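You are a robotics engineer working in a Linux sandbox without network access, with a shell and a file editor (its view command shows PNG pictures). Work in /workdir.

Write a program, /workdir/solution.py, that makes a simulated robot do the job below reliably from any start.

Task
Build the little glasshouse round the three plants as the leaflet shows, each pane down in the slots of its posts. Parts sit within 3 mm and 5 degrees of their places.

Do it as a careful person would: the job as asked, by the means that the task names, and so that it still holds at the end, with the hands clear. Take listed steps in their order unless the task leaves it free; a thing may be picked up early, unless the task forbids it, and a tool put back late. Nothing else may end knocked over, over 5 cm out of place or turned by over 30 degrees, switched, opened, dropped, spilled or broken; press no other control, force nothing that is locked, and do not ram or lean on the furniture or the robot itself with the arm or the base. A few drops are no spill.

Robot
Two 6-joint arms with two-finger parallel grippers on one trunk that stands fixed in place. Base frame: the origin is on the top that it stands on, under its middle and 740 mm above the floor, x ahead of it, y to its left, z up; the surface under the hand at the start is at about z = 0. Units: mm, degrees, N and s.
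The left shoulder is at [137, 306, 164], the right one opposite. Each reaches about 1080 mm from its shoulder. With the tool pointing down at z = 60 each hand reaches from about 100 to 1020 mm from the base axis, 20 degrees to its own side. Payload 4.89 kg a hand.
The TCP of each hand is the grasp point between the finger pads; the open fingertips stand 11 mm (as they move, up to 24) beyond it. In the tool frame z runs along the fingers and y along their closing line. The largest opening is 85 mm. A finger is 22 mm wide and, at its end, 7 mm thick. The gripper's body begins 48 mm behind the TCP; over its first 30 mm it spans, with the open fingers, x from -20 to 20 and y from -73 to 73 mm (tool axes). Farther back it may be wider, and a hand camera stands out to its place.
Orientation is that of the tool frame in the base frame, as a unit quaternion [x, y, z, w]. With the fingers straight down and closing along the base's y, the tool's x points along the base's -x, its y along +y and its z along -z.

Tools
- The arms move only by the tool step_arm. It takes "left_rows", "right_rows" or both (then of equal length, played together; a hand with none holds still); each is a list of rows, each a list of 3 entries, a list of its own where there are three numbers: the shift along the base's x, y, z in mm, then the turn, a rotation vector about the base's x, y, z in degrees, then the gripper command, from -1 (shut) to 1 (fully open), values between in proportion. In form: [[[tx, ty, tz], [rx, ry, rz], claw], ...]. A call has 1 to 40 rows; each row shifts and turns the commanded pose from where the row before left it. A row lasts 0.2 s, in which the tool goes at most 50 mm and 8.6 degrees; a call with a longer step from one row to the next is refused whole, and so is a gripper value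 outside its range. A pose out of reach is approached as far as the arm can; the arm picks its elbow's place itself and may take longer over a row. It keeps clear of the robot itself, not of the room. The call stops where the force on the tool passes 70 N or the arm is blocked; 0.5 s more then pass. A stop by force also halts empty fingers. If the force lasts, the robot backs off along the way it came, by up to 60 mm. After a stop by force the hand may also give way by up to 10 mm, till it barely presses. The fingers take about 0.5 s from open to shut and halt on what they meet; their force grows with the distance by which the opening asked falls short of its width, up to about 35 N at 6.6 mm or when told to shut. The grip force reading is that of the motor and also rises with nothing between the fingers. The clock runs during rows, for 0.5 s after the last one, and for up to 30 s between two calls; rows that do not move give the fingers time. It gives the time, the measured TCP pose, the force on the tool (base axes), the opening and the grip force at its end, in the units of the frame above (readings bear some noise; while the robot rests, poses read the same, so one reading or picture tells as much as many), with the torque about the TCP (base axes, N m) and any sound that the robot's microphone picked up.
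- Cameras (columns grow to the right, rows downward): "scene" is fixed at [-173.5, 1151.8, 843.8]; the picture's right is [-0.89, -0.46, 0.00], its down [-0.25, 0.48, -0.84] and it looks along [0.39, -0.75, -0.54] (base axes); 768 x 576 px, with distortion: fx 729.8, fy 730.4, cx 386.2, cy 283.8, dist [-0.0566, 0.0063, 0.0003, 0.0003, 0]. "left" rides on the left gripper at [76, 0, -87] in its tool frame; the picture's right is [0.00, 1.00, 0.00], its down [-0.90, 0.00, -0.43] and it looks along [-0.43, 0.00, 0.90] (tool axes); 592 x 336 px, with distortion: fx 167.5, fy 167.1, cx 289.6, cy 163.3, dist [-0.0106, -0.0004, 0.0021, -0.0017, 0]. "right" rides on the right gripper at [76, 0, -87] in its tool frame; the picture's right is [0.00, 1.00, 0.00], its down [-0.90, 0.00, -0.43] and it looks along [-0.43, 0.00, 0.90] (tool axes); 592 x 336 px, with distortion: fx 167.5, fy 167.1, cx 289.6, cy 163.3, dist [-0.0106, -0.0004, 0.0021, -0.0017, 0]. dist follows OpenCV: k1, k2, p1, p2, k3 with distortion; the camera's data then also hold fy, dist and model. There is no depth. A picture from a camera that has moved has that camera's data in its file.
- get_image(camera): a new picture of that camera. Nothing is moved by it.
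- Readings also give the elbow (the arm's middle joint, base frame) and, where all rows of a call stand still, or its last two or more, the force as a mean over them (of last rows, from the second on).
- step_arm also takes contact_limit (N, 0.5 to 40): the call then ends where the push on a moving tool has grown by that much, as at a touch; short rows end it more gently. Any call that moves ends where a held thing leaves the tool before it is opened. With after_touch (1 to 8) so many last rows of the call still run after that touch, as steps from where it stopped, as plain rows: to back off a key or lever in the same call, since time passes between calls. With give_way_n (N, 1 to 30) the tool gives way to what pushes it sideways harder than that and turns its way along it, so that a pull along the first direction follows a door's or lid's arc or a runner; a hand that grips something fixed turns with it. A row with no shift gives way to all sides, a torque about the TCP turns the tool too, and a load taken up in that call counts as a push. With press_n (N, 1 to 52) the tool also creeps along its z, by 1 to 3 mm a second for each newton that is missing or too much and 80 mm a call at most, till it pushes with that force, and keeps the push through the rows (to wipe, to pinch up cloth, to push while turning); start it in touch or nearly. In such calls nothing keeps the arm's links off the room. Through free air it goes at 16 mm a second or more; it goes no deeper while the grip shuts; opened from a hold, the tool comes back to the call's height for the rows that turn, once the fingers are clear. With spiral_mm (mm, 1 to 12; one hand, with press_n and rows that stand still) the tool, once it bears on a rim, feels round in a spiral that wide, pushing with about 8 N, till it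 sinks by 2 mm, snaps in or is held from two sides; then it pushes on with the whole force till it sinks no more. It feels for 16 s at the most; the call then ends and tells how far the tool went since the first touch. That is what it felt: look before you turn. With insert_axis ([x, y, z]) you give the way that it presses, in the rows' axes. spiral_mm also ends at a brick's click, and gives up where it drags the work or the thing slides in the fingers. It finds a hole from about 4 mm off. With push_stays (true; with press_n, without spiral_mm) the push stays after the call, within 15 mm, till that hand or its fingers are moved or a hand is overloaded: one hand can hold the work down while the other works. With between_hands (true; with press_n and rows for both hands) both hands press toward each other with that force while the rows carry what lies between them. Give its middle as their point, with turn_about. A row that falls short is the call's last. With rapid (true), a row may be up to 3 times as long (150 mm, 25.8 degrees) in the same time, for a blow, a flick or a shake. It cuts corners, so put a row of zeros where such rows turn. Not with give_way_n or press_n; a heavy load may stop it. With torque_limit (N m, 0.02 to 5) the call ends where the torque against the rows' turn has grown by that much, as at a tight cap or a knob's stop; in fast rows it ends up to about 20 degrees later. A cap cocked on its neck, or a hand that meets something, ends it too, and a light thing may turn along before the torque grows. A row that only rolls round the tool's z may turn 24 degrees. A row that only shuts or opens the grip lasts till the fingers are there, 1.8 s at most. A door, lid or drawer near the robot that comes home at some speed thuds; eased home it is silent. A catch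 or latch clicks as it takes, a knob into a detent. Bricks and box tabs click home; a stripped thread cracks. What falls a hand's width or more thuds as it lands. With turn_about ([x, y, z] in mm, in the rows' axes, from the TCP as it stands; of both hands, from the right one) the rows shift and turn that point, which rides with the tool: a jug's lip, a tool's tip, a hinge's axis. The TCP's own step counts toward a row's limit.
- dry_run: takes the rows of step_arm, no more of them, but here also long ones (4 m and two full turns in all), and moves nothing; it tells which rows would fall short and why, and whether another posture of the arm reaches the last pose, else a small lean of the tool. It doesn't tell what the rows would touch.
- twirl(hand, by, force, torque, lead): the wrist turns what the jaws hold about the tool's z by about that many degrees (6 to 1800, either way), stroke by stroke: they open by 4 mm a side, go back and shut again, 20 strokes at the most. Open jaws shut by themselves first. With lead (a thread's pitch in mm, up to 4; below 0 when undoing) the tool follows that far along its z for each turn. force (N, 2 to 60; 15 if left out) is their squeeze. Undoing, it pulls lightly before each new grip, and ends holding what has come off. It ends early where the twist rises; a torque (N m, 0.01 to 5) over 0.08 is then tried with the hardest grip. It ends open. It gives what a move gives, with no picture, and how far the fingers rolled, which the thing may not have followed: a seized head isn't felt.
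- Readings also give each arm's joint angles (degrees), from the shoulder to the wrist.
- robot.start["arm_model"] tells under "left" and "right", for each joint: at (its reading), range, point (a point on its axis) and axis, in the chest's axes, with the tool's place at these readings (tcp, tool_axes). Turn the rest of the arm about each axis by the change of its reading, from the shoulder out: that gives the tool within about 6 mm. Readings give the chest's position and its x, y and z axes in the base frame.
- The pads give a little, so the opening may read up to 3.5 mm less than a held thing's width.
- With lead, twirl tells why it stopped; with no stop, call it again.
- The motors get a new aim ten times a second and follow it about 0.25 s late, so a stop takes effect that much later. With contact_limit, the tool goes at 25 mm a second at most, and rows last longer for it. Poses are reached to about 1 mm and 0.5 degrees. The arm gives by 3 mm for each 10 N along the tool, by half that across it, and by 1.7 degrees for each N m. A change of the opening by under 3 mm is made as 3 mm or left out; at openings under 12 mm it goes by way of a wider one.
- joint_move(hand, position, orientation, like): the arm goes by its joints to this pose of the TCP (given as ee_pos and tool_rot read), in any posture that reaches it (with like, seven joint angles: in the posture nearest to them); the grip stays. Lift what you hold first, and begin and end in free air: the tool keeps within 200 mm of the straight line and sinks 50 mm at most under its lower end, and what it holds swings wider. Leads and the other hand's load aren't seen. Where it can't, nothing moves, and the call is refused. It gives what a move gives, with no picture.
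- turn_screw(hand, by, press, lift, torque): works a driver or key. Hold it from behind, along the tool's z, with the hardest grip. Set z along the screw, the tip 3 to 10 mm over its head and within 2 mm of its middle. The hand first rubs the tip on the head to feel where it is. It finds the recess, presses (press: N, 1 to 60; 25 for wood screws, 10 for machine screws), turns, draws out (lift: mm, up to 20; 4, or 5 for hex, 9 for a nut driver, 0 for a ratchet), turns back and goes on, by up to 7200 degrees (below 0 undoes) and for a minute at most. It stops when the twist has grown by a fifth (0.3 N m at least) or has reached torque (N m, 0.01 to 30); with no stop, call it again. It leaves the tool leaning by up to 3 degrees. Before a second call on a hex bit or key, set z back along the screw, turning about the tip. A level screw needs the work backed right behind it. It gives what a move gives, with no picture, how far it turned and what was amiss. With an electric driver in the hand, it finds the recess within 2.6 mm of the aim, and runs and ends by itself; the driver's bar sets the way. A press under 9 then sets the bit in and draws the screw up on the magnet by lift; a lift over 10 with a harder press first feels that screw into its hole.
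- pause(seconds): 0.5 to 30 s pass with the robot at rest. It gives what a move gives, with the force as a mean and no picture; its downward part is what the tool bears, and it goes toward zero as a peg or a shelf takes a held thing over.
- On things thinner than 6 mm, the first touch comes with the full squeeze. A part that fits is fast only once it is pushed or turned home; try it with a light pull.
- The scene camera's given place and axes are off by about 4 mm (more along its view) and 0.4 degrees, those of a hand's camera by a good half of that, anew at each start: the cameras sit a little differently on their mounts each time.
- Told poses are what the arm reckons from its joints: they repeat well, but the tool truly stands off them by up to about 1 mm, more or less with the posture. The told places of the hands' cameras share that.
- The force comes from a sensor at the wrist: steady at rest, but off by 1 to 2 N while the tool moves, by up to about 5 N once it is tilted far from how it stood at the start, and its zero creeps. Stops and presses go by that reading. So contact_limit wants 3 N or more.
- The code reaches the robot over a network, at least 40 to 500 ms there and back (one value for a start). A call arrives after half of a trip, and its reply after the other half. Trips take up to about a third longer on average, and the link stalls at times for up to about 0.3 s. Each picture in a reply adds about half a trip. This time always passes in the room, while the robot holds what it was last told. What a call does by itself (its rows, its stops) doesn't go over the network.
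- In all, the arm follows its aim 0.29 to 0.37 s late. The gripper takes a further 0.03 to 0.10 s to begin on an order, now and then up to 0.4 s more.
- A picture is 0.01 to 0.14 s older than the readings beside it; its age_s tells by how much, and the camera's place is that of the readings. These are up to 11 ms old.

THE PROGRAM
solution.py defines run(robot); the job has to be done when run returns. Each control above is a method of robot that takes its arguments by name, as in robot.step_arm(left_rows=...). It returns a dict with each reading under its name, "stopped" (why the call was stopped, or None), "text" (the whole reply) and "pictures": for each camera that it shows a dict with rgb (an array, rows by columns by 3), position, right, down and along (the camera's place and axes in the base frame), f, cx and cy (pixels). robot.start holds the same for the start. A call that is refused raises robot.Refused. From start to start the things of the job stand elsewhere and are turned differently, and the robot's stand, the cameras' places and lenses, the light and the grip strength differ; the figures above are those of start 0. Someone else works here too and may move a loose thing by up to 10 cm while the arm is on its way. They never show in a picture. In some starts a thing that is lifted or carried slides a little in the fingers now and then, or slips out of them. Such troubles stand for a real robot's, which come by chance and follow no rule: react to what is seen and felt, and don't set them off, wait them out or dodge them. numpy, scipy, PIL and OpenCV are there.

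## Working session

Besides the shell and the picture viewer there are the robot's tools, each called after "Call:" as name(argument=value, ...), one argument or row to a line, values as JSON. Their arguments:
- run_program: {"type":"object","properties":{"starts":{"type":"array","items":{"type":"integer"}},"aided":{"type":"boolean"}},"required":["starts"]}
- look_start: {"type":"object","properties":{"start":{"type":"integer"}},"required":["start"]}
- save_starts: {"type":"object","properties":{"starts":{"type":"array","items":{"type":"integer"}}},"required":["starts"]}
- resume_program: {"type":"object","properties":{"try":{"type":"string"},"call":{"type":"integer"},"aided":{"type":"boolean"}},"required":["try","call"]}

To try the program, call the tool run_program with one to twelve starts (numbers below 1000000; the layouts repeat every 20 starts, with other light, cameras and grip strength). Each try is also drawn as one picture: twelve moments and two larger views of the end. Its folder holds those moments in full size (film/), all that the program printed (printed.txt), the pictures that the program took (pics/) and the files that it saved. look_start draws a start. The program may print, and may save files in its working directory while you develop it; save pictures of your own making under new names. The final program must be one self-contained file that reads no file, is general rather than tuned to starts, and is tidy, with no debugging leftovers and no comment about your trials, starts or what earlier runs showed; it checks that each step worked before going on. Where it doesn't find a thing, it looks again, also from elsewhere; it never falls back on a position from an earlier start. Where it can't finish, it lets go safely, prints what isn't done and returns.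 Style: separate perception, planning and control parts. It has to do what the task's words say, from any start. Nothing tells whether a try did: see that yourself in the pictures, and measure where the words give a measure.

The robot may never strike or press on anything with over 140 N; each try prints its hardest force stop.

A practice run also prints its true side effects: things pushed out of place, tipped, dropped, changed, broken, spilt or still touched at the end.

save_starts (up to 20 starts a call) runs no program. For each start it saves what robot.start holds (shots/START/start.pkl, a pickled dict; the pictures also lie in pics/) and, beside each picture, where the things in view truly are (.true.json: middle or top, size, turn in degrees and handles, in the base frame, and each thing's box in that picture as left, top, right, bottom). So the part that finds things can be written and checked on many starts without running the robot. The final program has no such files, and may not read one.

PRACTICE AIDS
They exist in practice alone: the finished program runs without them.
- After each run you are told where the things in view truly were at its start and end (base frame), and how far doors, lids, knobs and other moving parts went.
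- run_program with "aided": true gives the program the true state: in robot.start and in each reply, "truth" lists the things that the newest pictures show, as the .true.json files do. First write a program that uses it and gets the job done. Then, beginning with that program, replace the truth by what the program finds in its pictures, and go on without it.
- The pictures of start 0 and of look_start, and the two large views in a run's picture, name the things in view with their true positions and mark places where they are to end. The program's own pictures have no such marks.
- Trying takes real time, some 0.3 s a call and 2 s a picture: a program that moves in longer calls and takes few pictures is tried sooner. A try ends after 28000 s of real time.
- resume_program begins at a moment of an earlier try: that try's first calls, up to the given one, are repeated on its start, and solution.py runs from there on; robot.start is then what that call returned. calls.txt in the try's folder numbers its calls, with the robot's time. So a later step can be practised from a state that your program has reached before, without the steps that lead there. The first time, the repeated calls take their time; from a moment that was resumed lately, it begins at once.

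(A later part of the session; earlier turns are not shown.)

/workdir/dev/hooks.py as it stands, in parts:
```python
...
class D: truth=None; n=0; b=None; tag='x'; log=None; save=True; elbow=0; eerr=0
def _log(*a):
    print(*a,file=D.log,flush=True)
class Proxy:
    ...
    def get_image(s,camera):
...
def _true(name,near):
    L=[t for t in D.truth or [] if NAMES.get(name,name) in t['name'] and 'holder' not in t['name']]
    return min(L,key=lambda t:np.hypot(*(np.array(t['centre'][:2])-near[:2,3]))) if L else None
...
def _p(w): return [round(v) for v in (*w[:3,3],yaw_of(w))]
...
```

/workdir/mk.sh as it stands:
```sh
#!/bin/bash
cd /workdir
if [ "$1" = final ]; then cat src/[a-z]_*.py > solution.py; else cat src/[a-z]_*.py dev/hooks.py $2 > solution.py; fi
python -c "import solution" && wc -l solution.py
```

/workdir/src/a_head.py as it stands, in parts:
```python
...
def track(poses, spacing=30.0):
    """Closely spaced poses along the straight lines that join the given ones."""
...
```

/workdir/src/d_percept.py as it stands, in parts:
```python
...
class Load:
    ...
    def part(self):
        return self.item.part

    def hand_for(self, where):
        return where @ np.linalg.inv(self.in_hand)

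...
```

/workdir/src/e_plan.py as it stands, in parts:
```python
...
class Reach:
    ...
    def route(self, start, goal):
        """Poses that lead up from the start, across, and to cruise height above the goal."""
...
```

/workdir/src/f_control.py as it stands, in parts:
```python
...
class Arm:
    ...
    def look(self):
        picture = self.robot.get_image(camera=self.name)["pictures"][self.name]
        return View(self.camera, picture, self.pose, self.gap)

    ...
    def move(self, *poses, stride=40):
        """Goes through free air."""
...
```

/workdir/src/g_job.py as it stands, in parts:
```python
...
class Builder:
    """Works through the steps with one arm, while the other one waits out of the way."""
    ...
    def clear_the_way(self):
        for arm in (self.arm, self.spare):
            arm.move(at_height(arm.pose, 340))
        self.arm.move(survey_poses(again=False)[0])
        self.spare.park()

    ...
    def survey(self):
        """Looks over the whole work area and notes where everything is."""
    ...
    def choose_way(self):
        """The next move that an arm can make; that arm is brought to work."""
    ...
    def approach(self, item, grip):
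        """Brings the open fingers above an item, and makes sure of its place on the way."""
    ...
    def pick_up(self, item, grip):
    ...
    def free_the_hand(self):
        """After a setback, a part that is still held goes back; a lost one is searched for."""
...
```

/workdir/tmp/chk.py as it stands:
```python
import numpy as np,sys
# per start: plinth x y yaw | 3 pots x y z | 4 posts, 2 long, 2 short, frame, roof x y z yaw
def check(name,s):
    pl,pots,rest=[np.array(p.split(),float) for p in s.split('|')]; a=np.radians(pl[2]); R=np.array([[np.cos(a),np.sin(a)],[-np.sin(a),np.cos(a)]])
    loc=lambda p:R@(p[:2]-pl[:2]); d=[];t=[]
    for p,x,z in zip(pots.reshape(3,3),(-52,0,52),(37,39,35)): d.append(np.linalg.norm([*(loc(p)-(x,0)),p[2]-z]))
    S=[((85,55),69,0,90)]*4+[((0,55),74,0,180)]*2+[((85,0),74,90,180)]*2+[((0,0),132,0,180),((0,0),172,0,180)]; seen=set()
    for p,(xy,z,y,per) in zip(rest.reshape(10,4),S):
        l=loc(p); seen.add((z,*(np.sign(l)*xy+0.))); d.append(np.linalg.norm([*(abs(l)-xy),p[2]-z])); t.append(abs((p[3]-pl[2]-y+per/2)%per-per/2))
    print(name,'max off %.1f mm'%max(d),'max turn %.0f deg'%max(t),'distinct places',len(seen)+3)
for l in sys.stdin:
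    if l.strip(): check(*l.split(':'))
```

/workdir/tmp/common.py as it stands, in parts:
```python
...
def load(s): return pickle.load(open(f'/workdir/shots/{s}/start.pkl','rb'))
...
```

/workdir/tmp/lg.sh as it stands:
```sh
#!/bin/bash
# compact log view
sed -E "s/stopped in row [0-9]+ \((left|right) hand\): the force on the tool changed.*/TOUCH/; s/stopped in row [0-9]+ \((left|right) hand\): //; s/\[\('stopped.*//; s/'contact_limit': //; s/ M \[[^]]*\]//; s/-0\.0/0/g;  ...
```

View /workdir/tmp/m.png

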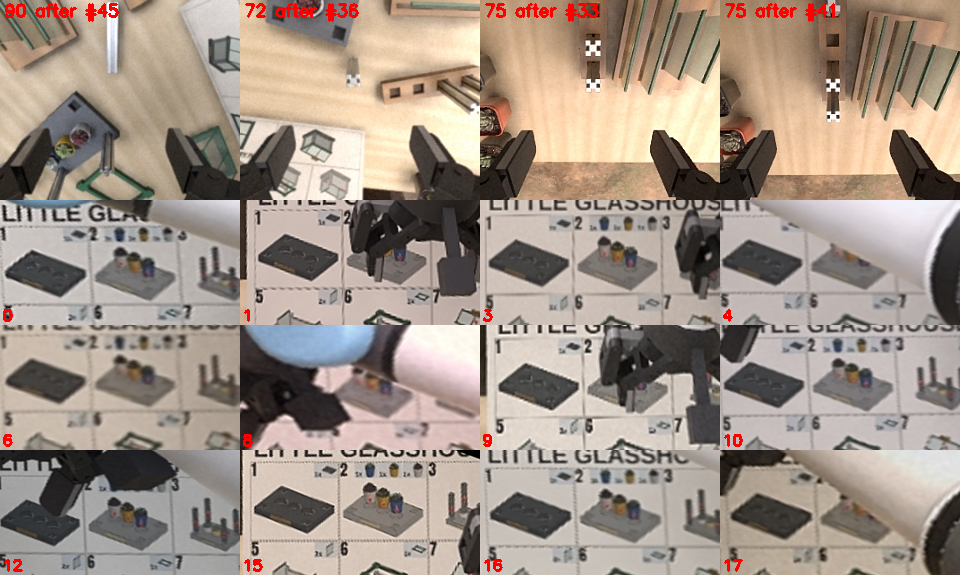

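Call:
run_program(
  starts=[60,61,62,63,64,65,66,67,94,99],
)

```text
start 60: the program ran to its end; ended at 718 s after 434 calls; force stops 0; side effects: none; picture: runs/030_start60/film.png
truly, at the start (base frame, mm): slate plinth middle [213.0, 101.0, 12.0], turned -67.0 degrees; small maroon houseleek middle [422.0, 75.0, 31.0], turned -149.0 degrees; small spiky haworthia middle [516.0, 135.0, 33.0], turned -52.0 degrees; small red-tipped echeveria middle [492.0, 219.0, 29.0], turned -31.0 degrees; corner post middle [498.0, 451.0, 70.0], turned -90.0 degrees; corner post middle [499.0, 401.0, 70.0], turned -90.0 degrees; corner post middle [499.0, 351.0, 70.0], turned -90.0 degrees; corner post middle [499.0, 301.0, 70.0], turned -90.0 degrees; long pane middle [423.0, 369.0, 56.0], turned -93.0 degrees; long pane middle [383.0, 371.0, 56.0], turned -93.0 degrees; short pane middle [343.0, 373.0, 56.0], turned -93.0 degrees; short pane middle [303.0, 375.0, 56.0], turned -93.0 degrees; eaves frame middle [248.0, -245.0, 8.0], turned 46.0 degrees; gabled roof middle [496.0, -188.0, 39.0], turned -94.0 degrees; glasshouse leaflet middle [687.0, 1.0, 133.0], turned -90.0 degrees; corner post holder middle [499.0, 376.0, 11.0], turned -90.0 degrees
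truly, at the end (base frame, mm): slate plinth middle [213.0, 101.0, 12.0], turned -67.0 degrees; small maroon houseleek middle [192.0, 149.0, 37.0], turned 145.0 degrees; small spiky haworthia middle [213.0, 102.0, 39.0], turned -29.0 degrees; small red-tipped echeveria middle [234.0, 53.0, 35.0], turned 171.0 degrees; corner post middle [129.0, 158.0, 69.0], turned -157.0 degrees; corner post middle [230.0, 201.0, 69.0], turned -67.0 degrees; corner post middle [196.0, 1.0, 69.0], turned -157.0 degrees; corner post middle [297.0, 45.0, 69.0], turned -68.0 degrees; long pane middle [161.0, 80.0, 74.0], turned 113.0 degrees; long pane middle [264.0, 124.0, 74.0], turned 113.0 degrees; short pane middle [246.0, 23.0, 74.0], turned -156.0 degrees; short pane middle [178.0, 179.0, 74.0], turned -156.0 degrees; eaves frame middle [212.0, 102.0, 132.0], turned 113.0 degrees; gabled roof middle [212.0, 102.0, 172.0], turned -67.0 degrees; pane holder middle [373.0, 371.0, 11.0], turned -93.0 degrees
The glasshouse is built.

start 61: the program ran to its end; ended at 1026 s after 585 calls; force stops 0; side effects: none; picture: runs/030_start61/film.png
truly, at the start (base frame, mm): slate plinth middle [296.0, -24.0, 12.0], turned -93.0 degrees; small maroon houseleek middle [129.0, -116.0, 31.0], turned -170.0 degrees; small spiky haworthia middle [463.0, -59.0, 33.0], turned -179.0 degrees; small red-tipped echeveria middle [580.0, 98.0, 29.0], turned -131.0 degrees; corner post middle [475.0, 235.0, 70.0], turned -90.0 degrees; corner post middle [475.0, 185.0, 70.0], turned -90.0 degrees; corner post middle [476.0, 135.0, 70.0], turned -90.0 degrees; corner post middle [476.0, 85.0, 70.0], turned -90.0 degrees; long pane middle [366.0, 245.0, 56.0], turned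 -74.0 degrees; long pane middle [328.0, 234.0, 56.0], turned -74.0 degrees; short pane middle [289.0, 223.0, 56.0], turned -74.0 degrees; short pane middle [251.0, 212.0, 56.0], turned -74.0 degrees; eaves frame middle [234.0, -320.0, 8.0], turned -111.0 degrees; gabled roof middle [442.0, -307.0, 39.0], turned -87.0 degrees; glasshouse leaflet middle [631.0, -184.0, 133.0], turned -90.0 degrees; potted yellow-green haworthia middle [682.0, 280.0, 39.0], turned -81.0 degrees
truly, at the end (base frame, mm): slate plinth middle [296.0, -24.0, 12.0], turned -93.0 degrees; small maroon houseleek middle [300.0, 27.0, 37.0], turned -62.0 degrees; small spiky haworthia middle [296.0, -25.0, 39.0], turned 108.0 degrees; small red-tipped echeveria middle [293.0, -76.0, 35.0], turned -134.0 degrees; corner post middle [347.0, -112.0, 69.0], turned -3.0 degrees; corner post middle [236.0, -107.0, 69.0], turned -3.0 degrees; corner post middle [356.0, 57.0, 69.0], turned -94.0 degrees; corner post middle [246.0, 63.0, 69.0], turned -4.0 degrees; long pane middle [241.0, -22.0, 74.0], turned -93.0 degrees; long pane middle [351.0, -27.0, 74.0], turned -93.0 degrees; short pane middle [292.0, -110.0, 74.0], turned -3.0 degrees; short pane middle [302.0, 60.0, 74.0], turned -3.0 degrees; eaves frame middle [296.0, -25.0, 132.0], turned -93.0 degrees; gabled roof middle [296.0, -25.0, 172.0], turned -93.0 degrees; corner post holder middle [476.0, 160.0, 11.0], turned -90.0 degrees; pane holder middle [300.0, 226.0, 11.0], turned -74.0 degrees
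Setback: the eaves frame has swung round in the fingers.
Setback: the eaves frame has swung round in the fingers.
Setback: the eaves frame has swung round in the fingers.
Setback: the eaves frame has swung round in the fingers.
Setback: the eaves frame has swung round in the fingers.
The glasshouse is built.

start 62: the program ran to its end; ended at 696 s after 449 calls; force stops 0; side effects: none; picture: runs/030_start62/film.png
truly, at the start (base frame, mm): slate plinth middle [347.0, 50.0, 12.0], turned -90.0 degrees; small maroon houseleek middle [197.0, 92.0, 31.0], turned 143.0 degrees; small spiky haworthia middle [470.0, -18.0, 33.0], turned 131.0 degrees; small red-tipped echeveria middle [530.0, 419.0, 29.0], turned -133.0 degrees; corner post middle [477.0, 342.0, 70.0], turned -95.0 degrees; corner post middle [473.0, 292.0, 70.0], turned -95.0 degrees; corner post middle [469.0, 242.0, 70.0], turned -95.0 degrees; corner post middle [465.0, 192.0, 70.0], turned -95.0 degrees; long pane middle [362.0, 275.0, 56.0], turned -122.0 degrees; long pane middle [328.0, 296.0, 56.0], turned -122.0 degrees; short pane middle [294.0, 317.0, 56.0], turned -122.0 degrees; short pane middle [261.0, 338.0, 56.0], turned -122.0 degrees; eaves frame middle [173.0, -186.0, 8.0], turned 147.0 degrees; gabled roof middle [476.0, -309.0, 39.0], turned -83.0 degrees; glasshouse leaflet middle [664.0, 61.0, 133.0], turned -91.0 degrees; pane holder middle [310.0, 307.0, 11.0], turned -122.0 degrees
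truly, at the end (base frame, mm): slate plinth middle [347.0, 50.0, 12.0], turned -90.0 degrees; small maroon houseleek middle [347.0, 101.0, 37.0], turned -117.0 degrees; small spiky haworthia middle [347.0, 51.0, 39.0], turned 41.0 degrees; small red-tipped echeveria middle [347.0, -1.0, 35.0], turned -113.0 degrees; corner post middle [292.0, 135.0, 69.0], turned -90.0 degrees; corner post middle [402.0, -35.0, 69.0], turned 179.0 degrees; corner post middle [402.0, 135.0, 69.0], turned -90.0 degrees; corner post middle [292.0, -35.0, 69.0], turned 0.0 degrees; long pane middle [292.0, 50.0, 74.0], turned 90.0 degrees; long pane middle [401.0, 51.0, 74.0], turned 90.0 degrees; short pane middle [346.0, 134.0, 74.0], turned -180.0 degrees; short pane middle [347.0, -34.0, 74.0], turned -180.0 degrees; eaves frame middle [346.0, 50.0, 132.0], turned 90.0 degrees; gabled roof middle [346.0, 51.0, 172.0], turned -90.0 degrees; glasshouse leaflet middle [664.0, 61.0, 133.0], turned -91.0 degrees; corner post holder middle [471.0, 267.0, 11.0], turned -94.0 degrees
The glasshouse is built.

start 63: the program ran to its end; ended at 732 s after 446 calls; force stops 0; side effects: none; picture: runs/030_start63/film.png
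truly, at the start (base frame, mm): slate plinth middle [351.0, 5.0, 12.0], turned -94.0 degrees; small maroon houseleek middle [507.0, 30.0, 31.0], turned -84.0 degrees; small spiky haworthia middle [620.0, 227.0, 33.0], turned -61.0 degrees; small red-tipped echeveria middle [527.0, -55.0, 29.0], turned -1.0 degrees; corner post middle [437.0, 377.0, 70.0], turned -80.0 degrees; corner post middle [445.0, 327.0, 70.0], turned -80.0 degrees; corner post middle [454.0, 278.0, 70.0], turned -80.0 degrees; corner post middle [462.0, 229.0, 70.0], turned -80.0 degrees; long pane middle [338.0, 216.0, 56.0], turned -118.0 degrees; long pane middle [303.0, 235.0, 56.0], turned -118.0 degrees; short pane middle [268.0, 254.0, 56.0], turned -118.0 degrees; short pane middle [232.0, 273.0, 56.0], turned -118.0 degrees; eaves frame middle [257.0, -241.0, 8.0], turned 170.0 degrees; gabled roof middle [496.0, -254.0, 39.0], turned -91.0 degrees; potted ball-shaped echeveria middle [717.0, 425.0, 42.0], turned -88.0 degrees; potted olive haworthia middle [732.0, 520.0, 41.0], turned -95.0 degrees
truly, at the end (base frame, mm): slate plinth middle [351.0, 5.0, 12.0], turned -94.0 degrees; small maroon houseleek middle [354.0, 57.0, 37.0], turned 97.0 degrees; small spiky haworthia middle [351.0, 6.0, 39.0], turned -97.0 degrees; small red-tipped echeveria middle [347.0, -47.0, 35.0], turned -95.0 degrees; corner post middle [400.0, -84.0, 69.0], turned 175.0 degrees; corner post middle [290.0, -77.0, 69.0], turned -4.0 degrees; corner post middle [412.0, 85.0, 69.0], turned -94.0 degrees; corner post middle [302.0, 93.0, 69.0], turned -4.0 degrees; long pane middle [296.0, 9.0, 74.0], turned 86.0 degrees; long pane middle [406.0, 0.0, 74.0], turned 86.0 degrees; short pane middle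 [357.0, 90.0, 74.0], turned 176.0 degrees; short pane middle [344.0, -80.0, 74.0], turned 177.0 degrees; eaves frame middle [351.0, 5.0, 132.0], turned 86.0 degrees; gabled roof middle [351.0, 5.0, 172.0], turned -94.0 degrees; glasshouse leaflet middle [686.0, -80.0, 133.0], turned -90.0 degrees; pane holder middle [295.0, 239.0, 11.0], turned -118.0 degrees
Setback: the yellow pot has moved.
The glasshouse is built.

start 64: the program ran to its end; ended at 767 s after 487 calls; force stops 0; side effects: none; picture: runs/030_start64/film.png
truly, at the start (base frame, mm): slate plinth middle [274.0, -60.0, 12.0], turned -124.0 degrees; small maroon houseleek middle [454.0, -130.0, 31.0], turned 105.0 degrees; small spiky haworthia middle [489.0, -6.0, 33.0], turned -77.0 degrees; small red-tipped echeveria middle [469.0, 95.0, 29.0], turned 71.0 degrees; corner post middle [505.0, 353.0, 70.0], turned -91.0 degrees; corner post middle [505.0, 303.0, 70.0], turned -91.0 degrees; corner post middle [504.0, 253.0, 70.0], turned -91.0 degrees; corner post middle [504.0, 203.0, 70.0], turned -91.0 degrees; long pane middle [349.0, 287.0, 56.0], turned -65.0 degrees; long pane middle [313.0, 270.0, 56.0], turned -65.0 degrees; short pane middle [276.0, 253.0, 56.0], turned -65.0 degrees; short pane middle [240.0, 236.0, 56.0], turned -65.0 degrees; eaves frame middle [260.0, -330.0, 8.0], turned 138.0 degrees; gabled roof middle [498.0, -292.0, 39.0], turned -86.0 degrees; glasshouse leaflet middle [683.0, -173.0, 133.0], turned -90.0 degrees; potted yellow-green haworthia middle [732.0, 330.0, 39.0], turned -81.0 degrees
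truly, at the end (base frame, mm): slate plinth middle [274.0, -60.0, 12.0], turned -124.0 degrees; small maroon houseleek middle [303.0, -16.0, 37.0], turned 61.0 degrees; small spiky haworthia middle [273.0, -59.0, 39.0], turned -111.0 degrees; small red-tipped echeveria middle [245.0, -102.0, 35.0], turned -88.0 degrees; corner post middle [275.0, 41.0, 69.0], turned -124.0 degrees; corner post middle [368.0, -20.0, 69.0], turned 146.0 degrees; corner post middle [181.0, -100.0, 69.0], turned -34.0 degrees; corner post middle [272.0, -161.0, 69.0], turned -34.0 degrees; long pane middle [228.0, -29.0, 74.0], turned -124.0 degrees; long pane middle [320.0, -91.0, 74.0], turned -124.0 degrees; short pane middle [227.0, -131.0, 74.0], turned -34.0 degrees; short pane middle [321.0, 11.0, 74.0], turned -34.0 degrees; eaves frame middle [274.0, -59.0, 132.0], turned 56.0 degrees; gabled roof middle [274.0, -60.0, 172.0], turned -124.0 degrees
Setback: a part has slipped out of the fingers.
The glasshouse is built.

start 65: the program ran to its end; ended at 735 s after 439 calls; force stops 0; side effects: none; picture: runs/030_start65/film.png
truly, at the start (base frame, mm): slate plinth middle [235.0, 95.0, 12.0], turned 42.0 degrees; small maroon houseleek middle [501.0, 99.0, 31.0], turned -2.0 degrees; small spiky haworthia middle [461.0, 204.0, 33.0], turned -82.0 degrees; small red-tipped echeveria middle [610.0, 271.0, 29.0], turned 8.0 degrees; corner post middle [497.0, 425.0, 70.0], turned -90.0 degrees; corner post middle [497.0, 375.0, 70.0], turned -90.0 degrees; corner post middle [497.0, 325.0, 70.0], turned -90.0 degrees; corner post middle [497.0, 275.0, 70.0], turned -90.0 degrees; long pane middle [442.0, 352.0, 56.0], turned -90.0 degrees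; long pane middle [402.0, 352.0, 56.0], turned -90.0 degrees; short pane middle [362.0, 352.0, 56.0], turned -90.0 degrees; short pane middle [322.0, 352.0, 56.0], turned -90.0 degrees; eaves frame middle [184.0, -183.0, 8.0], turned 155.0 degrees; gabled roof middle [502.0, -157.0, 39.0], turned -91.0 degrees; pane holder middle [380.0, 352.0, 11.0], turned -90.0 degrees; corner post holder middle [497.0, 350.0, 11.0], turned -90.0 degrees
truly, at the end (base frame, mm): slate plinth middle [235.0, 95.0, 12.0], turned 42.0 degrees; small maroon houseleek middle [196.0, 60.0, 37.0], turned -109.0 degrees; small spiky haworthia middle [235.0, 96.0, 39.0], turned -119.0 degrees; small red-tipped echeveria middle [273.0, 129.0, 35.0], turned 110.0 degrees; corner post middle [261.0, 193.0, 69.0], turned -138.0 degrees; corner post middle [135.0, 79.0, 69.0], turned 131.0 degrees; corner post middle [209.0, -3.0, 69.0], turned 131.0 degrees; corner post middle [335.0, 112.0, 69.0], turned -138.0 degrees; long pane middle [272.0, 54.0, 74.0], turned -138.0 degrees; long pane middle [198.0, 136.0, 74.0], turned -138.0 degrees; short pane middle [171.0, 38.0, 74.0], turned 132.0 degrees; short pane middle [297.0, 152.0, 74.0], turned -48.0 degrees; eaves frame middle [235.0, 95.0, 132.0], turned -138.0 degrees; gabled roof middle [235.0, 94.0, 172.0], turned 42.0 degrees; pane holder middle [384.0, 352.0, 11.0], turned -90.0 degrees; corner post holder middle [496.0, 350.0, 11.0], turned -91.0 degrees
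The glasshouse is built.

start 66: the program ran to its end; ended at 1041 s after 600 calls; force stops 0; side effects: none; picture: runs/030_start66/film.png
truly, at the start (base frame, mm): slate plinth middle [369.0, 21.0, 12.0], turned -97.0 degrees; small maroon houseleek middle [523.0, -96.0, 31.0], turned -1.0 degrees; small red-tipped echeveria middle [529.0, 62.0, 29.0], turned -14.0 degrees; corner post middle [549.0, 337.0, 70.0], turned -89.0 degrees; corner post middle [550.0, 287.0, 70.0], turned -89.0 degrees; corner post middle [551.0, 237.0, 70.0], turned -89.0 degrees; corner post middle [552.0, 187.0, 70.0], turned -89.0 degrees; long pane middle [386.0, 276.0, 56.0], turned -77.0 degrees; long pane middle [347.0, 267.0, 56.0], turned -77.0 degrees; short pane middle [308.0, 258.0, 56.0], turned -77.0 degrees; short pane middle [269.0, 248.0, 56.0], turned -77.0 degrees; eaves frame middle [291.0, -263.0, 8.0], turned -162.0 degrees; gabled roof middle [498.0, -271.0, 39.0], turned -91.0 degrees; glasshouse leaflet middle [686.0, -80.0, 133.0], turned -90.0 degrees; potted ball-shaped echeveria middle [717.0, 425.0, 42.0], turned -88.0 degrees; potted yellow-green haworthia middle [732.0, 330.0, 39.0], turned -81.0 degrees
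truly, at the end (base frame, mm): slate plinth middle [369.0, 21.0, 12.0], turned -97.0 degrees; small maroon houseleek middle [376.0, 73.0, 37.0], turned 139.0 degrees; small spiky haworthia middle [369.0, 22.0, 39.0], turned -121.0 degrees; small red-tipped echeveria middle [363.0, -29.0, 35.0], turned -109.0 degrees; corner post middle [434.0, 99.0, 69.0], turned -97.0 degrees; corner post middle [325.0, 112.0, 69.0], turned -7.0 degrees; corner post middle [304.0, -57.0, 69.0], turned -7.0 degrees; corner post middle [413.0, -72.0, 69.0], turned -7.0 degrees; long pane middle [315.0, 27.0, 74.0], turned -97.0 degrees; long pane middle [424.0, 14.0, 74.0], turned -97.0 degrees; short pane middle [357.0, -65.0, 74.0], turned -8.0 degrees; short pane middle [379.0, 106.0, 74.0], turned -7.0 degrees; eaves frame middle [416.0, -117.0, 81.0], turned -114.0 degrees; gabled roof middle [498.0, -271.0, 39.0], turned -91.0 degrees; glasshouse leaflet middle [686.0, -80.0, 133.0], turned -90.0 degrees; corner post holder middle [550.0, 262.0, 11.0], turned -89.0 degrees
Setback: the corner post does not sit in its place.
Setback: a part has slipped out of the fingers.
Setback: no eaves frame is in sight.
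Setback: no eaves frame is in sight.
Setback: no eaves frame is in sight.
Setback: no eaves frame is in sight.
Setback: no eaves frame is in sight.
Setback: no eaves frame is in sight.
Setback: no eaves frame is in sight.
Setback: no eaves frame is in sight.
Setback: no eaves frame is in sight.
Setback: no eaves frame is in sight.
Setback: no eaves frame is in sight.
Stopped, because there were too many setbacks.
Not done: eaves frame, roof.

start 67: the program ran to its end; ended at 941 s after 615 calls; force stops 0; side effects: none; picture: runs/030_start67/film.png
truly, at the start (base frame, mm): slate plinth middle [239.0, 46.0, 12.0], turned 6.0 degrees; small maroon houseleek middle [557.0, 189.0, 31.0], turned 130.0 degrees; small spiky haworthia middle [511.0, 356.0, 33.0], turned 109.0 degrees; small red-tipped echeveria middle [445.0, 3.0, 29.0], turned -23.0 degrees; corner post middle [481.0, 273.0, 70.0], turned -92.0 degrees; corner post middle [479.0, 223.0, 70.0], turned -92.0 degrees; corner post middle [477.0, 173.0, 70.0], turned -92.0 degrees; corner post middle [475.0, 123.0, 70.0], turned -92.0 degrees; long pane middle [409.0, 260.0, 56.0], turned -94.0 degrees; long pane middle [370.0, 263.0, 56.0], turned -94.0 degrees; short pane middle [330.0, 266.0, 56.0], turned -94.0 degrees; short pane middle [290.0, 269.0, 56.0], turned -94.0 degrees; eaves frame middle [171.0, -222.0, 8.0], turned 173.0 degrees; gabled roof middle [486.0, -165.0, 39.0], turned -105.0 degrees; potted yellow-green haworthia middle [732.0, 330.0, 39.0], turned -81.0 degrees; potted ball-shaped echeveria middle [717.0, 425.0, 42.0], turned -88.0 degrees
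truly, at the end (base frame, mm): slate plinth middle [239.0, 46.0, 12.0], turned 6.0 degrees; small maroon houseleek middle [187.0, 40.0, 37.0], turned -53.0 degrees; small spiky haworthia middle [239.0, 46.0, 39.0], turned -118.0 degrees; small red-tipped echeveria middle [289.0, 52.0, 35.0], turned -108.0 degrees; corner post middle [317.0, 110.0, 69.0], turned -174.0 degrees; corner post middle [148.0, 91.0, 69.0], turned -85.0 degrees; corner post middle [160.0, -18.0, 69.0], turned -84.0 degrees; corner post middle [329.0, 1.0, 69.0], turned -84.0 degrees; long pane middle [245.0, -9.0, 74.0], turned 6.0 degrees; long pane middle [233.0, 101.0, 74.0], turned -174.0 degrees; short pane middle [324.0, 55.0, 74.0], turned 96.0 degrees; short pane middle [153.0, 37.0, 74.0], turned 96.0 degrees; eaves frame middle [239.0, 46.0, 132.0], turned -174.0 degrees; gabled roof middle [239.0, 46.0, 172.0], turned 6.0 degrees; pane holder middle [370.0, 263.0, 11.0], turned -94.0 degrees; corner post holder middle [477.0, 198.0, 11.0], turned -92.0 degrees
Setback: a part has slipped out of the fingers.
Setback: the blue pot does not go into its seat.
Setback: a part has slipped out of the fingers.
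The glasshouse is built.

start 94: the program ran to its end; ended at 797 s after 456 calls; force stops 0; side effects: none; picture: runs/030_start94/film.png
truly, at the start (base frame, mm): slate plinth middle [320.0, 113.0, 12.0], turned 85.0 degrees; small maroon houseleek middle [533.0, 15.0, 31.0], turned -3.0 degrees; small spiky haworthia middle [486.0, 195.0, 33.0], turned -118.0 degrees; small red-tipped echeveria middle [497.0, 111.0, 29.0], turned 68.0 degrees; corner post middle [519.0, 472.0, 70.0], turned -103.0 degrees; corner post middle [508.0, 423.0, 70.0], turned -103.0 degrees; corner post middle [497.0, 375.0, 70.0], turned -103.0 degrees; corner post middle [485.0, 326.0, 70.0], turned -103.0 degrees; long pane middle [339.0, 408.0, 56.0], turned -63.0 degrees; long pane middle [303.0, 389.0, 56.0], turned -63.0 degrees; short pane middle [268.0, 371.0, 56.0], turned -63.0 degrees; short pane middle [232.0, 353.0, 56.0], turned -63.0 degrees; eaves frame middle [245.0, -172.0, 8.0], turned -154.0 degrees; gabled roof middle [459.0, -139.0, 39.0], turned -92.0 degrees; glasshouse leaflet middle [686.0, 20.0, 133.0], turned -90.0 degrees; potted ball-shaped echeveria middle [717.0, 525.0, 42.0], turned -88.0 degrees
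truly, at the end (base frame, mm): slate plinth middle [320.0, 113.0, 12.0], turned 85.0 degrees; small maroon houseleek middle [316.0, 62.0, 37.0], turned -8.0 degrees; small spiky haworthia middle [320.0, 114.0, 39.0], turned 68.0 degrees; small red-tipped echeveria middle [324.0, 166.0, 35.0], turned -12.0 degrees; corner post middle [381.0, 193.0, 69.0], turned -94.0 degrees; corner post middle [272.0, 202.0, 69.0], turned 177.0 degrees; corner post middle [368.0, 24.0, 69.0], turned 175.0 degrees; corner post middle [258.0, 33.0, 69.0], turned 176.0 degrees; long pane middle [266.0, 117.0, 74.0], turned -95.0 degrees; long pane middle [375.0, 109.0, 74.0], turned -95.0 degrees; short pane middle [313.0, 29.0, 74.0], turned 176.0 degrees; short pane middle [326.0, 198.0, 74.0], turned -4.0 degrees; eaves frame middle [320.0, 113.0, 132.0], turned 86.0 degrees; gabled roof middle [320.0, 113.0, 172.0], turned -95.0 degrees; pane holder middle [286.0, 380.0, 11.0], turned -63.0 degrees; glasshouse leaflet middle [686.0, 20.0, 133.0], turned -90.0 degrees
The glasshouse is built.

start 99: the program ran to its end; ended at 884 s after 475 calls; force stops 0; side effects: none; picture: runs/030_start99/film.png
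truly, at the start (base frame, mm): slate plinth middle [320.0, -44.0, 12.0], turned -92.0 degrees; small maroon houseleek middle [499.0, -104.0, 31.0], turned 141.0 degrees; small spiky haworthia middle [152.0, 208.0, 33.0], turned -130.0 degrees; small red-tipped echeveria middle [454.0, 15.0, 29.0], turned 169.0 degrees; corner post middle [555.0, 286.0, 70.0], turned -84.0 degrees; corner post middle [560.0, 236.0, 70.0], turned -84.0 degrees; corner post middle [566.0, 187.0, 70.0], turned -84.0 degrees; corner post middle [572.0, 137.0, 70.0], turned -84.0 degrees; long pane middle [428.0, 181.0, 56.0], turned -94.0 degrees; long pane middle [388.0, 184.0, 56.0], turned -94.0 degrees; short pane middle [348.0, 187.0, 56.0], turned -94.0 degrees; short pane middle [308.0, 190.0, 56.0], turned -94.0 degrees; eaves frame middle [234.0, -337.0, 8.0], turned 126.0 degrees; gabled roof middle [480.0, -310.0, 39.0], turned -94.0 degrees; corner post holder middle [563.0, 211.0, 11.0], turned -84.0 degrees; glasshouse leaflet middle [686.0, -130.0, 133.0], turned -90.0 degrees
truly, at the end (base frame, mm): slate plinth middle [320.0, -44.0, 12.0], turned -92.0 degrees; small maroon houseleek middle [323.0, 8.0, 37.0], turned -40.0 degrees; small spiky haworthia middle [322.0, -44.0, 39.0], turned -112.0 degrees; small red-tipped echeveria middle [320.0, -96.0, 35.0], turned -122.0 degrees; corner post middle [374.0, -131.0, 69.0], turned -91.0 degrees; corner post middle [378.0, 39.0, 69.0], turned 178.0 degrees; corner post middle [267.0, 42.0, 69.0], turned 178.0 degrees; corner post middle [263.0, -128.0, 69.0], turned 177.0 degrees; long pane middle [266.0, -43.0, 74.0], turned -91.0 degrees; long pane middle [375.0, -46.0, 74.0], turned -92.0 degrees; short pane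 middle [319.0, -130.0, 74.0], turned -1.0 degrees; short pane middle [323.0, 40.0, 74.0], turned -1.0 degrees; eaves frame middle [321.0, -44.0, 132.0], turned 88.0 degrees; gabled roof middle [321.0, -44.0, 172.0], turned -91.0 degrees; pane holder middle [369.0, 186.0, 11.0], turned -94.0 degrees; glasshouse leaflet middle [686.0, -130.0, 133.0], turned -90.0 degrees
The glasshouse is built.
```

View /workdir/runs/030_start66/film.png

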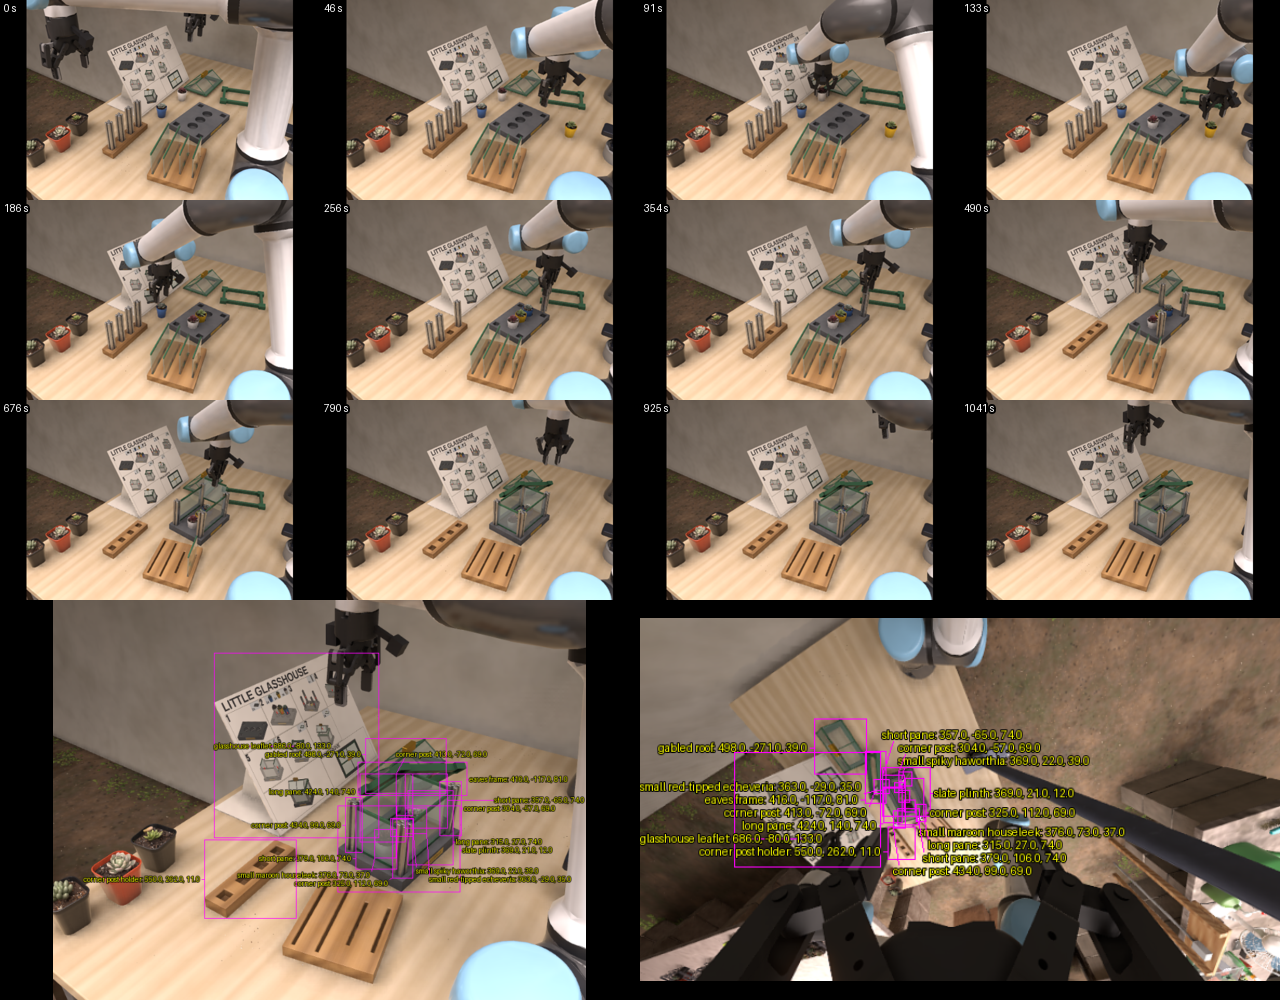

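```bash
cd /workdir && cp solution.py tmp/solution_v2.py && python tmp/chk.py <<'EOF'
60:213 101 -67|192 149 37 213 102 39 234 53 35|129 158 69 -157 230 201 69 -67 196 1 69 -157 297 45 69 -68 161 80 74 113 264 124 74 113 246 23 74 -156 178 179 74 -156 212 102 132 113 212 102 172 -67
61:296 -24 -93|300 27 37 296 -25 39 293 -76 35|347 -112 69 -3 236 -107 69 -3 356 57 69 -94 246 63 69 -4 241 -22 74 -93 351 -27 74 -93 292 -110 74 -3 302 60 74 -3 296 -25 132 -93 296 -25 172 -93
62:347 50 -90|347 101 37 347 51 39 347 -1 35|292 135 69 -90 402 -35 69 179 402 135 69 -90 292 -35 69 0 292 50 74 90 401 51 74 90 346 134 74 -180 347 -34 74 -180 346 50 132 90 346 51 172 -90
63:351 5 -94|354 57 37 351 6 39 347 -47 35|400 -84 69 175 290 -77 69 -4 412 85 69 -94 302 93 69 -4 296 9 74 86 406 0 74 86 357 90 74 176 344 -80 74 177 351 5 132 86 351 5 172 -94
64:274 -60 -124|303 -16 37 273 -59 39 245 -102 35|275 41 69 -124 368 -20 69 146 181 -100 69 -34 272 -161 69 -34 228 -29 74 -124 320 -91 74 -124 227 -131 74 -34 321 11 74 -34 274 -59 132 56 274 -60 172 -124
65:235 95 42|196 60 37 235 96 39 273 129 35|261 193 69 -138 135 79 69 131 209 -3 69 131 335 112 69 -138 272 54 74 -138 198 136 74 -138 171 38 74 132 297 152 74 -48 235 95 132 -138 235 94 172 42
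67:239 46 6|187 40 37 239 46 39 289 52 35|317 110 69 -174 148 91 69 -85 160 -18 69 -84 329 1 69 -84 245 -9 74 6 233 101 74 -174 324 55 74 96 153 37 74 96 239 46 132 -174 239 46 172 6
94:320 113 85|316 62 37 320 114 39 324 166 35|381 193 69 -94 272 202 69 177 368 24 69 175 258 33 69 176 266 117 74 -95 375 109 74 -95 313 29 74 176 326 198 74 -4 320 113 132 86 320 113 172 -95
99:320 -44 -92|323 8 37 322 -44 39 320 -96 35|374 -131 69 -91 378 39 69 178 267 42 69 178 263 -128 69 177 266 -43 74 -91 375 -46 74 -92 319 -130 74 -1 323 40 74 -1 321 -44 132 88 321 -44 172 -91
EOF
python - <<'EOF'
import glob,numpy as np,cv2
fs=sorted(glob.glob('/workdir/runs/030_start61/pics/*_left.png')); print(len(fs))
T=[]
for f in fs[-30:-6]:
    a=cv2.resize(cv2.imread(f)[20:280,116:476],None,fx=.5,fy=.5,interpolation=cv2.INTER_AREA); cv2.putText(a,f[-12:-9],(2,12),0,.4,(0,0,255),1); T.append(a)
cv2.imwrite('/workdir/tmp/m.png',np.vstack([np.hstack(T[i:i+6]) for i in range(0,24,6)]))
EOF
```

```text
60 max off 1.8 mm max turn 1 deg distinct places 13
61 max off 1.8 mm max turn 1 deg distinct places 13
62 max off 1.4 mm max turn 1 deg distinct places 13
63 max off 1.2 mm max turn 1 deg distinct places 13
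64 max off 1.4 mm max turn 0 deg distinct places 13
65 max off 1.2 mm max turn 1 deg distinct places 13
67 max off 1.8 mm max turn 1 deg distinct places 13
94 max off 1.4 mm max turn 2 deg distinct places 13
99 max off 2.2 mm max turn 1 deg distinct places 13
99
```

View /workdir/tmp/m.png

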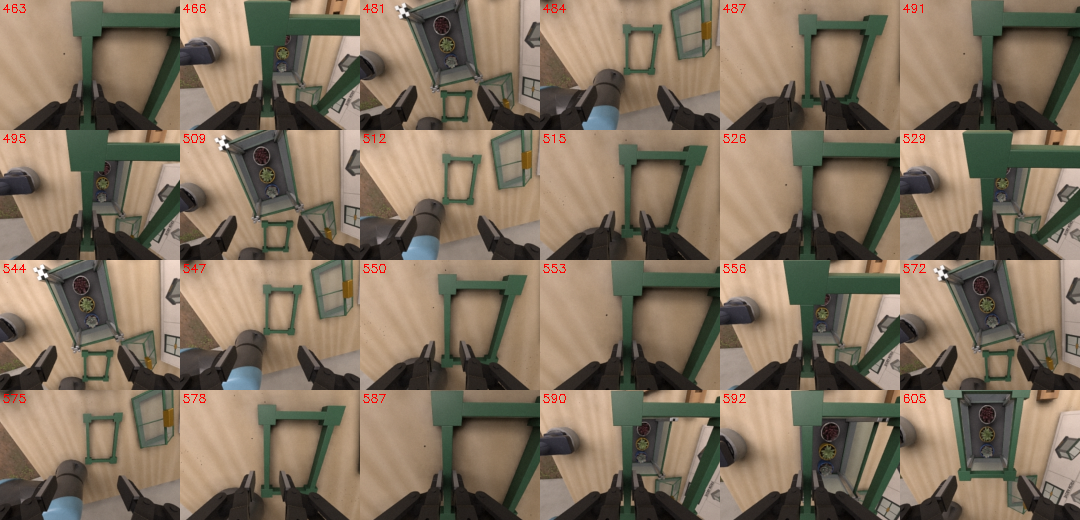

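```bash
cd /workdir && grep -l "swung" runs/0*/printed.txt | tr '\n' ' '; cat > dev/frame.py <<'EOF'

# carries the frame along its usual route in short stretches and logs its true tilt
def _build(b):
    b.clear_the_way(); b.survey(); S=b.scene
    S.steps=S.steps[-2:]; S.loose=[i for i in S.loose if i.part.covers]
    for rep in range(REPS):
        way=b.choose_way(); b.approach(way.item,way.grip); b.pick_up(way.item,way.grip); arm=b.arm
        _log('PICK',arm.name,_p(way.item.pose),'grip',_p(way.grip),'right joints',arm.reading['right_joint angles'])
        try:
            for g in track(arm.reach.route(arm.pose,b.load.hand_for(way.goal)),40)[1:]:
                arm.move(g,stride=30); arm.look(); t=_true('eaves frame',arm.pose)
                _log('  AT',_p(arm.pose),'F',arm.reading[arm.name+'_wrist_force'],'tilt',t and t['tilt'],t and t['centre'])
                if t and t['tilt']>3 and not hasattr(D,'shot'):
                    D.shot=1
                    for c in ('scene','right'): cv2.imwrite('hit_%s.png'%c,np.asarray(arm.robot.r.get_image(camera=c)['pictures'][c]['rgb'])[...,::-1])
        except Setback as e: _log('  SETBACK',e); return
        b.free_the_hand()
Builder.build=_build
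REPS=1; D.save=False
EOF
./mk.sh dev dev/frame.py
```

```text
runs/016_start50/printed.txt runs/016_start52/printed.txt runs/018_start46/printed.txt runs/018_start79/printed.txt runs/019_start41/printed.txt runs/028_start201/printed.txt runs/030_start61/printed.txt 1727 solution.py
```

Call:
run_program(
  starts=[61,52],
  aided=true,
)

```text
start 61: the program ran to its end; ended at 136 s after 82 calls; force stops 0; side effects: none; picture: runs/031_start61/film.png
truly, at the start (base frame, mm): slate plinth middle [296.0, -24.0, 12.0], turned -93.0 degrees; small maroon houseleek middle [129.0, -116.0, 31.0], turned -170.0 degrees; small spiky haworthia middle [463.0, -59.0, 33.0], turned -179.0 degrees; small red-tipped echeveria middle [580.0, 98.0, 29.0], turned -131.0 degrees; corner post middle [475.0, 235.0, 70.0], turned -90.0 degrees; corner post middle [475.0, 185.0, 70.0], turned -90.0 degrees; corner post middle [476.0, 135.0, 70.0], turned -90.0 degrees; corner post middle [476.0, 85.0, 70.0], turned -90.0 degrees; long pane middle [366.0, 245.0, 56.0], turned -74.0 degrees; long pane middle [328.0, 234.0, 56.0], turned -74.0 degrees; short pane middle [289.0, 223.0, 56.0], turned -74.0 degrees; short pane middle [251.0, 212.0, 56.0], turned -74.0 degrees; eaves frame middle [234.0, -320.0, 8.0], turned -111.0 degrees; gabled roof middle [442.0, -307.0, 39.0], turned -87.0 degrees; glasshouse leaflet middle [631.0, -184.0, 133.0], turned -90.0 degrees; potted yellow-green haworthia middle [682.0, 280.0, 39.0], turned -81.0 degrees
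truly, at the end (base frame, mm): slate plinth middle [296.0, -24.0, 12.0], turned -93.0 degrees; small maroon houseleek middle [129.0, -116.0, 31.0], turned -170.0 degrees; small spiky haworthia middle [463.0, -59.0, 33.0], turned -179.0 degrees; small red-tipped echeveria middle [580.0, 98.0, 29.0], turned -131.0 degrees; corner post middle [475.0, 235.0, 70.0], turned -90.0 degrees; corner post middle [475.0, 185.0, 70.0], turned -90.0 degrees; corner post middle [476.0, 135.0, 70.0], turned -90.0 degrees; corner post middle [476.0, 85.0, 70.0], turned -90.0 degrees; long pane middle [366.0, 245.0, 56.0], turned -74.0 degrees; long pane middle [328.0, 234.0, 56.0], turned -74.0 degrees; short pane middle [289.0, 223.0, 56.0], turned -74.0 degrees; short pane middle [251.0, 212.0, 56.0], turned -74.0 degrees; eaves frame middle [233.0, -319.0, 8.0], turned -111.0 degrees; gabled roof middle [442.0, -307.0, 39.0], turned -87.0 degrees
The glasshouse is built.

start 52: the program ran to its end; ended at 129 s after 81 calls; force stops 0; side effects: none; picture: runs/031_start52/film.png
truly, at the start (base frame, mm): slate plinth middle [280.0, -1.0, 12.0], turned 172.0 degrees; small maroon houseleek middle [545.0, -112.0, 31.0], turned -7.0 degrees; small spiky haworthia middle [455.0, 56.0, 33.0], turned 112.0 degrees; small red-tipped echeveria middle [540.0, -2.0, 29.0], turned 8.0 degrees; corner post middle [422.0, 314.0, 70.0], turned -71.0 degrees; corner post middle [438.0, 267.0, 70.0], turned -71.0 degrees; corner post middle [455.0, 220.0, 70.0], turned -71.0 degrees; corner post middle [471.0, 172.0, 70.0], turned -71.0 degrees; long pane middle [304.0, 215.0, 56.0], turned -82.0 degrees; long pane middle [265.0, 210.0, 56.0], turned -82.0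 degrees; short pane middle [225.0, 205.0, 56.0], turned -82.0 degrees; short pane middle [185.0, 199.0, 56.0], turned -82.0 degrees; eaves frame middle [127.0, -233.0, 8.0], turned -174.0 degrees; gabled roof middle [478.0, -310.0, 39.0], turned -94.0 degrees; potted yellow-green haworthia middle [732.0, 330.0, 39.0], turned -81.0 degrees; glasshouse leaflet middle [686.0, -80.0, 133.0], turned -90.0 degrees
truly, at the end (base frame, mm): slate plinth middle [280.0, -1.0, 12.0], turned 172.0 degrees; small maroon houseleek middle [545.0, -112.0, 31.0], turned -7.0 degrees; small spiky haworthia middle [455.0, 56.0, 33.0], turned 112.0 degrees; small red-tipped echeveria middle [540.0, -2.0, 29.0], turned 8.0 degrees; corner post middle [422.0, 314.0, 70.0], turned -71.0 degrees; corner post middle [438.0, 267.0, 70.0], turned -71.0 degrees; corner post middle [455.0, 220.0, 70.0], turned -71.0 degrees; corner post middle [471.0, 172.0, 70.0], turned -71.0 degrees; long pane middle [304.0, 215.0, 56.0], turned -82.0 degrees; long pane middle [265.0, 210.0, 56.0], turned -82.0 degrees; short pane middle [225.0, 205.0, 56.0], turned -82.0 degrees; short pane middle [185.0, 199.0, 56.0], turned -82.0 degrees; eaves frame middle [127.0, -234.0, 8.0], turned -174.0 degrees; gabled roof middle [478.0, -310.0, 39.0], turned -94.0 degrees; pane holder middle [243.0, 207.0, 11.0], turned -82.0 degrees
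The glasshouse is built.
```

```bash
cd /workdir && for s in 61 52; do tmp/lg.sh 031_start$s 130 | grep "PICK\|AT\|SETB\|call" ; done; ls runs/031_start61 runs/031_start52 | tr '\n' ' '; cat runs/018_start46/printed.txt runs/018_start79/printed.txt
```

```text
PICK left [234 -321 0 -112] grip [0 -55 26 0] right joints [62.8 -5.0 0 33.6 28.6 90 -2.1]
  AT [202 -285 267 -111] F [0 -0.2 -1.2] tilt 5 [254.0 -306.0 249.0]
  AT [222 -271 265 -111] F [-0.8 -0.4 -1.2] tilt 7 [274.0 -291.0 247.0]
  AT [252 -250 265 -111] F [-0.2 -0.2 -1.1] tilt 7 [304.0 -270 248.0]
  AT [280 -230 265 -111] F [0.4 0.1 -1.0] tilt 6 [332.0 -250 248.0]
  AT [280 -195 265 -108] F [0.2 -0.7 -0.9] tilt 6 [333.0 -212.0 248.0]
  AT [280 -160 264 -105] F [0.5 -0.7 -1.4] tilt 6 [333.0 -175.0 247.0]
  AT [279 -125 265 -102] F [0.1 -1.2 -1.5] tilt 6 [334.0 -137.0 248.0]
  AT [280 -92 265 -99] F [-0.2 -0.3 -0.6] tilt 7 [335.0 -100 247.0]
  AT [280 -56 265 -96] F [0.8 -1.1 -1.1] tilt 6 [335.0 -62.0 247.0]
  AT [280 -21 265 -93] F [-0.4 -0.4 -1.5] tilt 6 [335.0 -24.0 248.0]
  AT [280 -22 265 -93] F [-0.3 0 -1.4] tilt 6 [335.0 -25.0 248.0]
  AT [241 -22 265 -93] F [0.3 0.5 -0.9] tilt 6 [297.0 -24.0 248.0]
    call l t 131.4 {8.0} [180.3 -299.8 25.4] F [1.0 -0.7 1.1] gap 12.0 TOUCH
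    call l t 132.5 {5} [180.4 -299.6 25.5] F [0.2 -0.2 0.6] gap 12.0  
PICK left [127 -233 0 6] grip [0 55 26 0] right joints [63.0 -4.6 0 33.1 28.3 90 -1.8]
  AT [146 -178 265 6] F [0 0.3 -2.3] tilt 0 [151.0 -233.0 248.0]
  AT [171 -178 265 7] F [-0.6 0.4 -1.8] tilt 0 [177.0 -233.0 248.0]
  AT [207 -178 264 6] F [-0.5 0.8 -1.2] tilt 0 [213.0 -233.0 247.0]
  AT [243 -179 265 6] F [0 0.5 -1.5] tilt 0 [249.0 -233.0 248.0]
  AT [280 -179 265 6] F [0 0.8 -1.4] tilt 0 [285.0 -234.0 248.0]
  AT [282 -140 264 4] F [-0.4 -0.1 -1.3] tilt 0 [285.0 -195.0 247.0]
  AT [282 -101 266 1] F [0.1 0.5 -2.0] tilt 1 [283.0 -156.0 248.0]
  AT [284 -63 264 -1] F [0.1 0.4 -1.4] tilt 0 [282.0 -118.0 247.0]
  AT [286 -24 266 -4] F [0.1 0.3 -2.1] tilt 0 [281.0 -79.0 248.0]
  AT [287 14 264 -6] F [0.4 0.7 -1.4] tilt 0 [281.0 -41.0 247.0]
  AT [286 53 265 -8] F [0.1 0.1 -1.8] tilt 0 [278.0 -2.0 248.0]
  AT [288 52 266 -9] F [-0.5 0.3 -1.2] tilt 0 [279.0 -2.0 248.0]
  AT [288 53 265 -8] F [-0.1 0.9 -1.8] tilt 1 [279.0 -1.0 248.0]
    call l t 125.5 {8.0} [121.2 -179.3 25.0] F [0 -0.3 -0.6] gap 12.0 TOUCH
runs/031_start52: calls.txt film film.png log.txt pics printed.txt solution.py  runs/031_start61: calls.txt film film.png hit_right.png hit_scene.png log.txt pics printed.txt solution.py Setback: the short pane has been moved.
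Setback: the eaves frame has swung round in the fingers.
The glasshouse is built.
Setback: the fingers met something on their way to the eaves frame.
Setback: the eaves frame has been moved.
Setback: the eaves frame has swung round in the fingers.
Setback: the eaves frame has swung round in the fingers.
The glasshouse is built.
```

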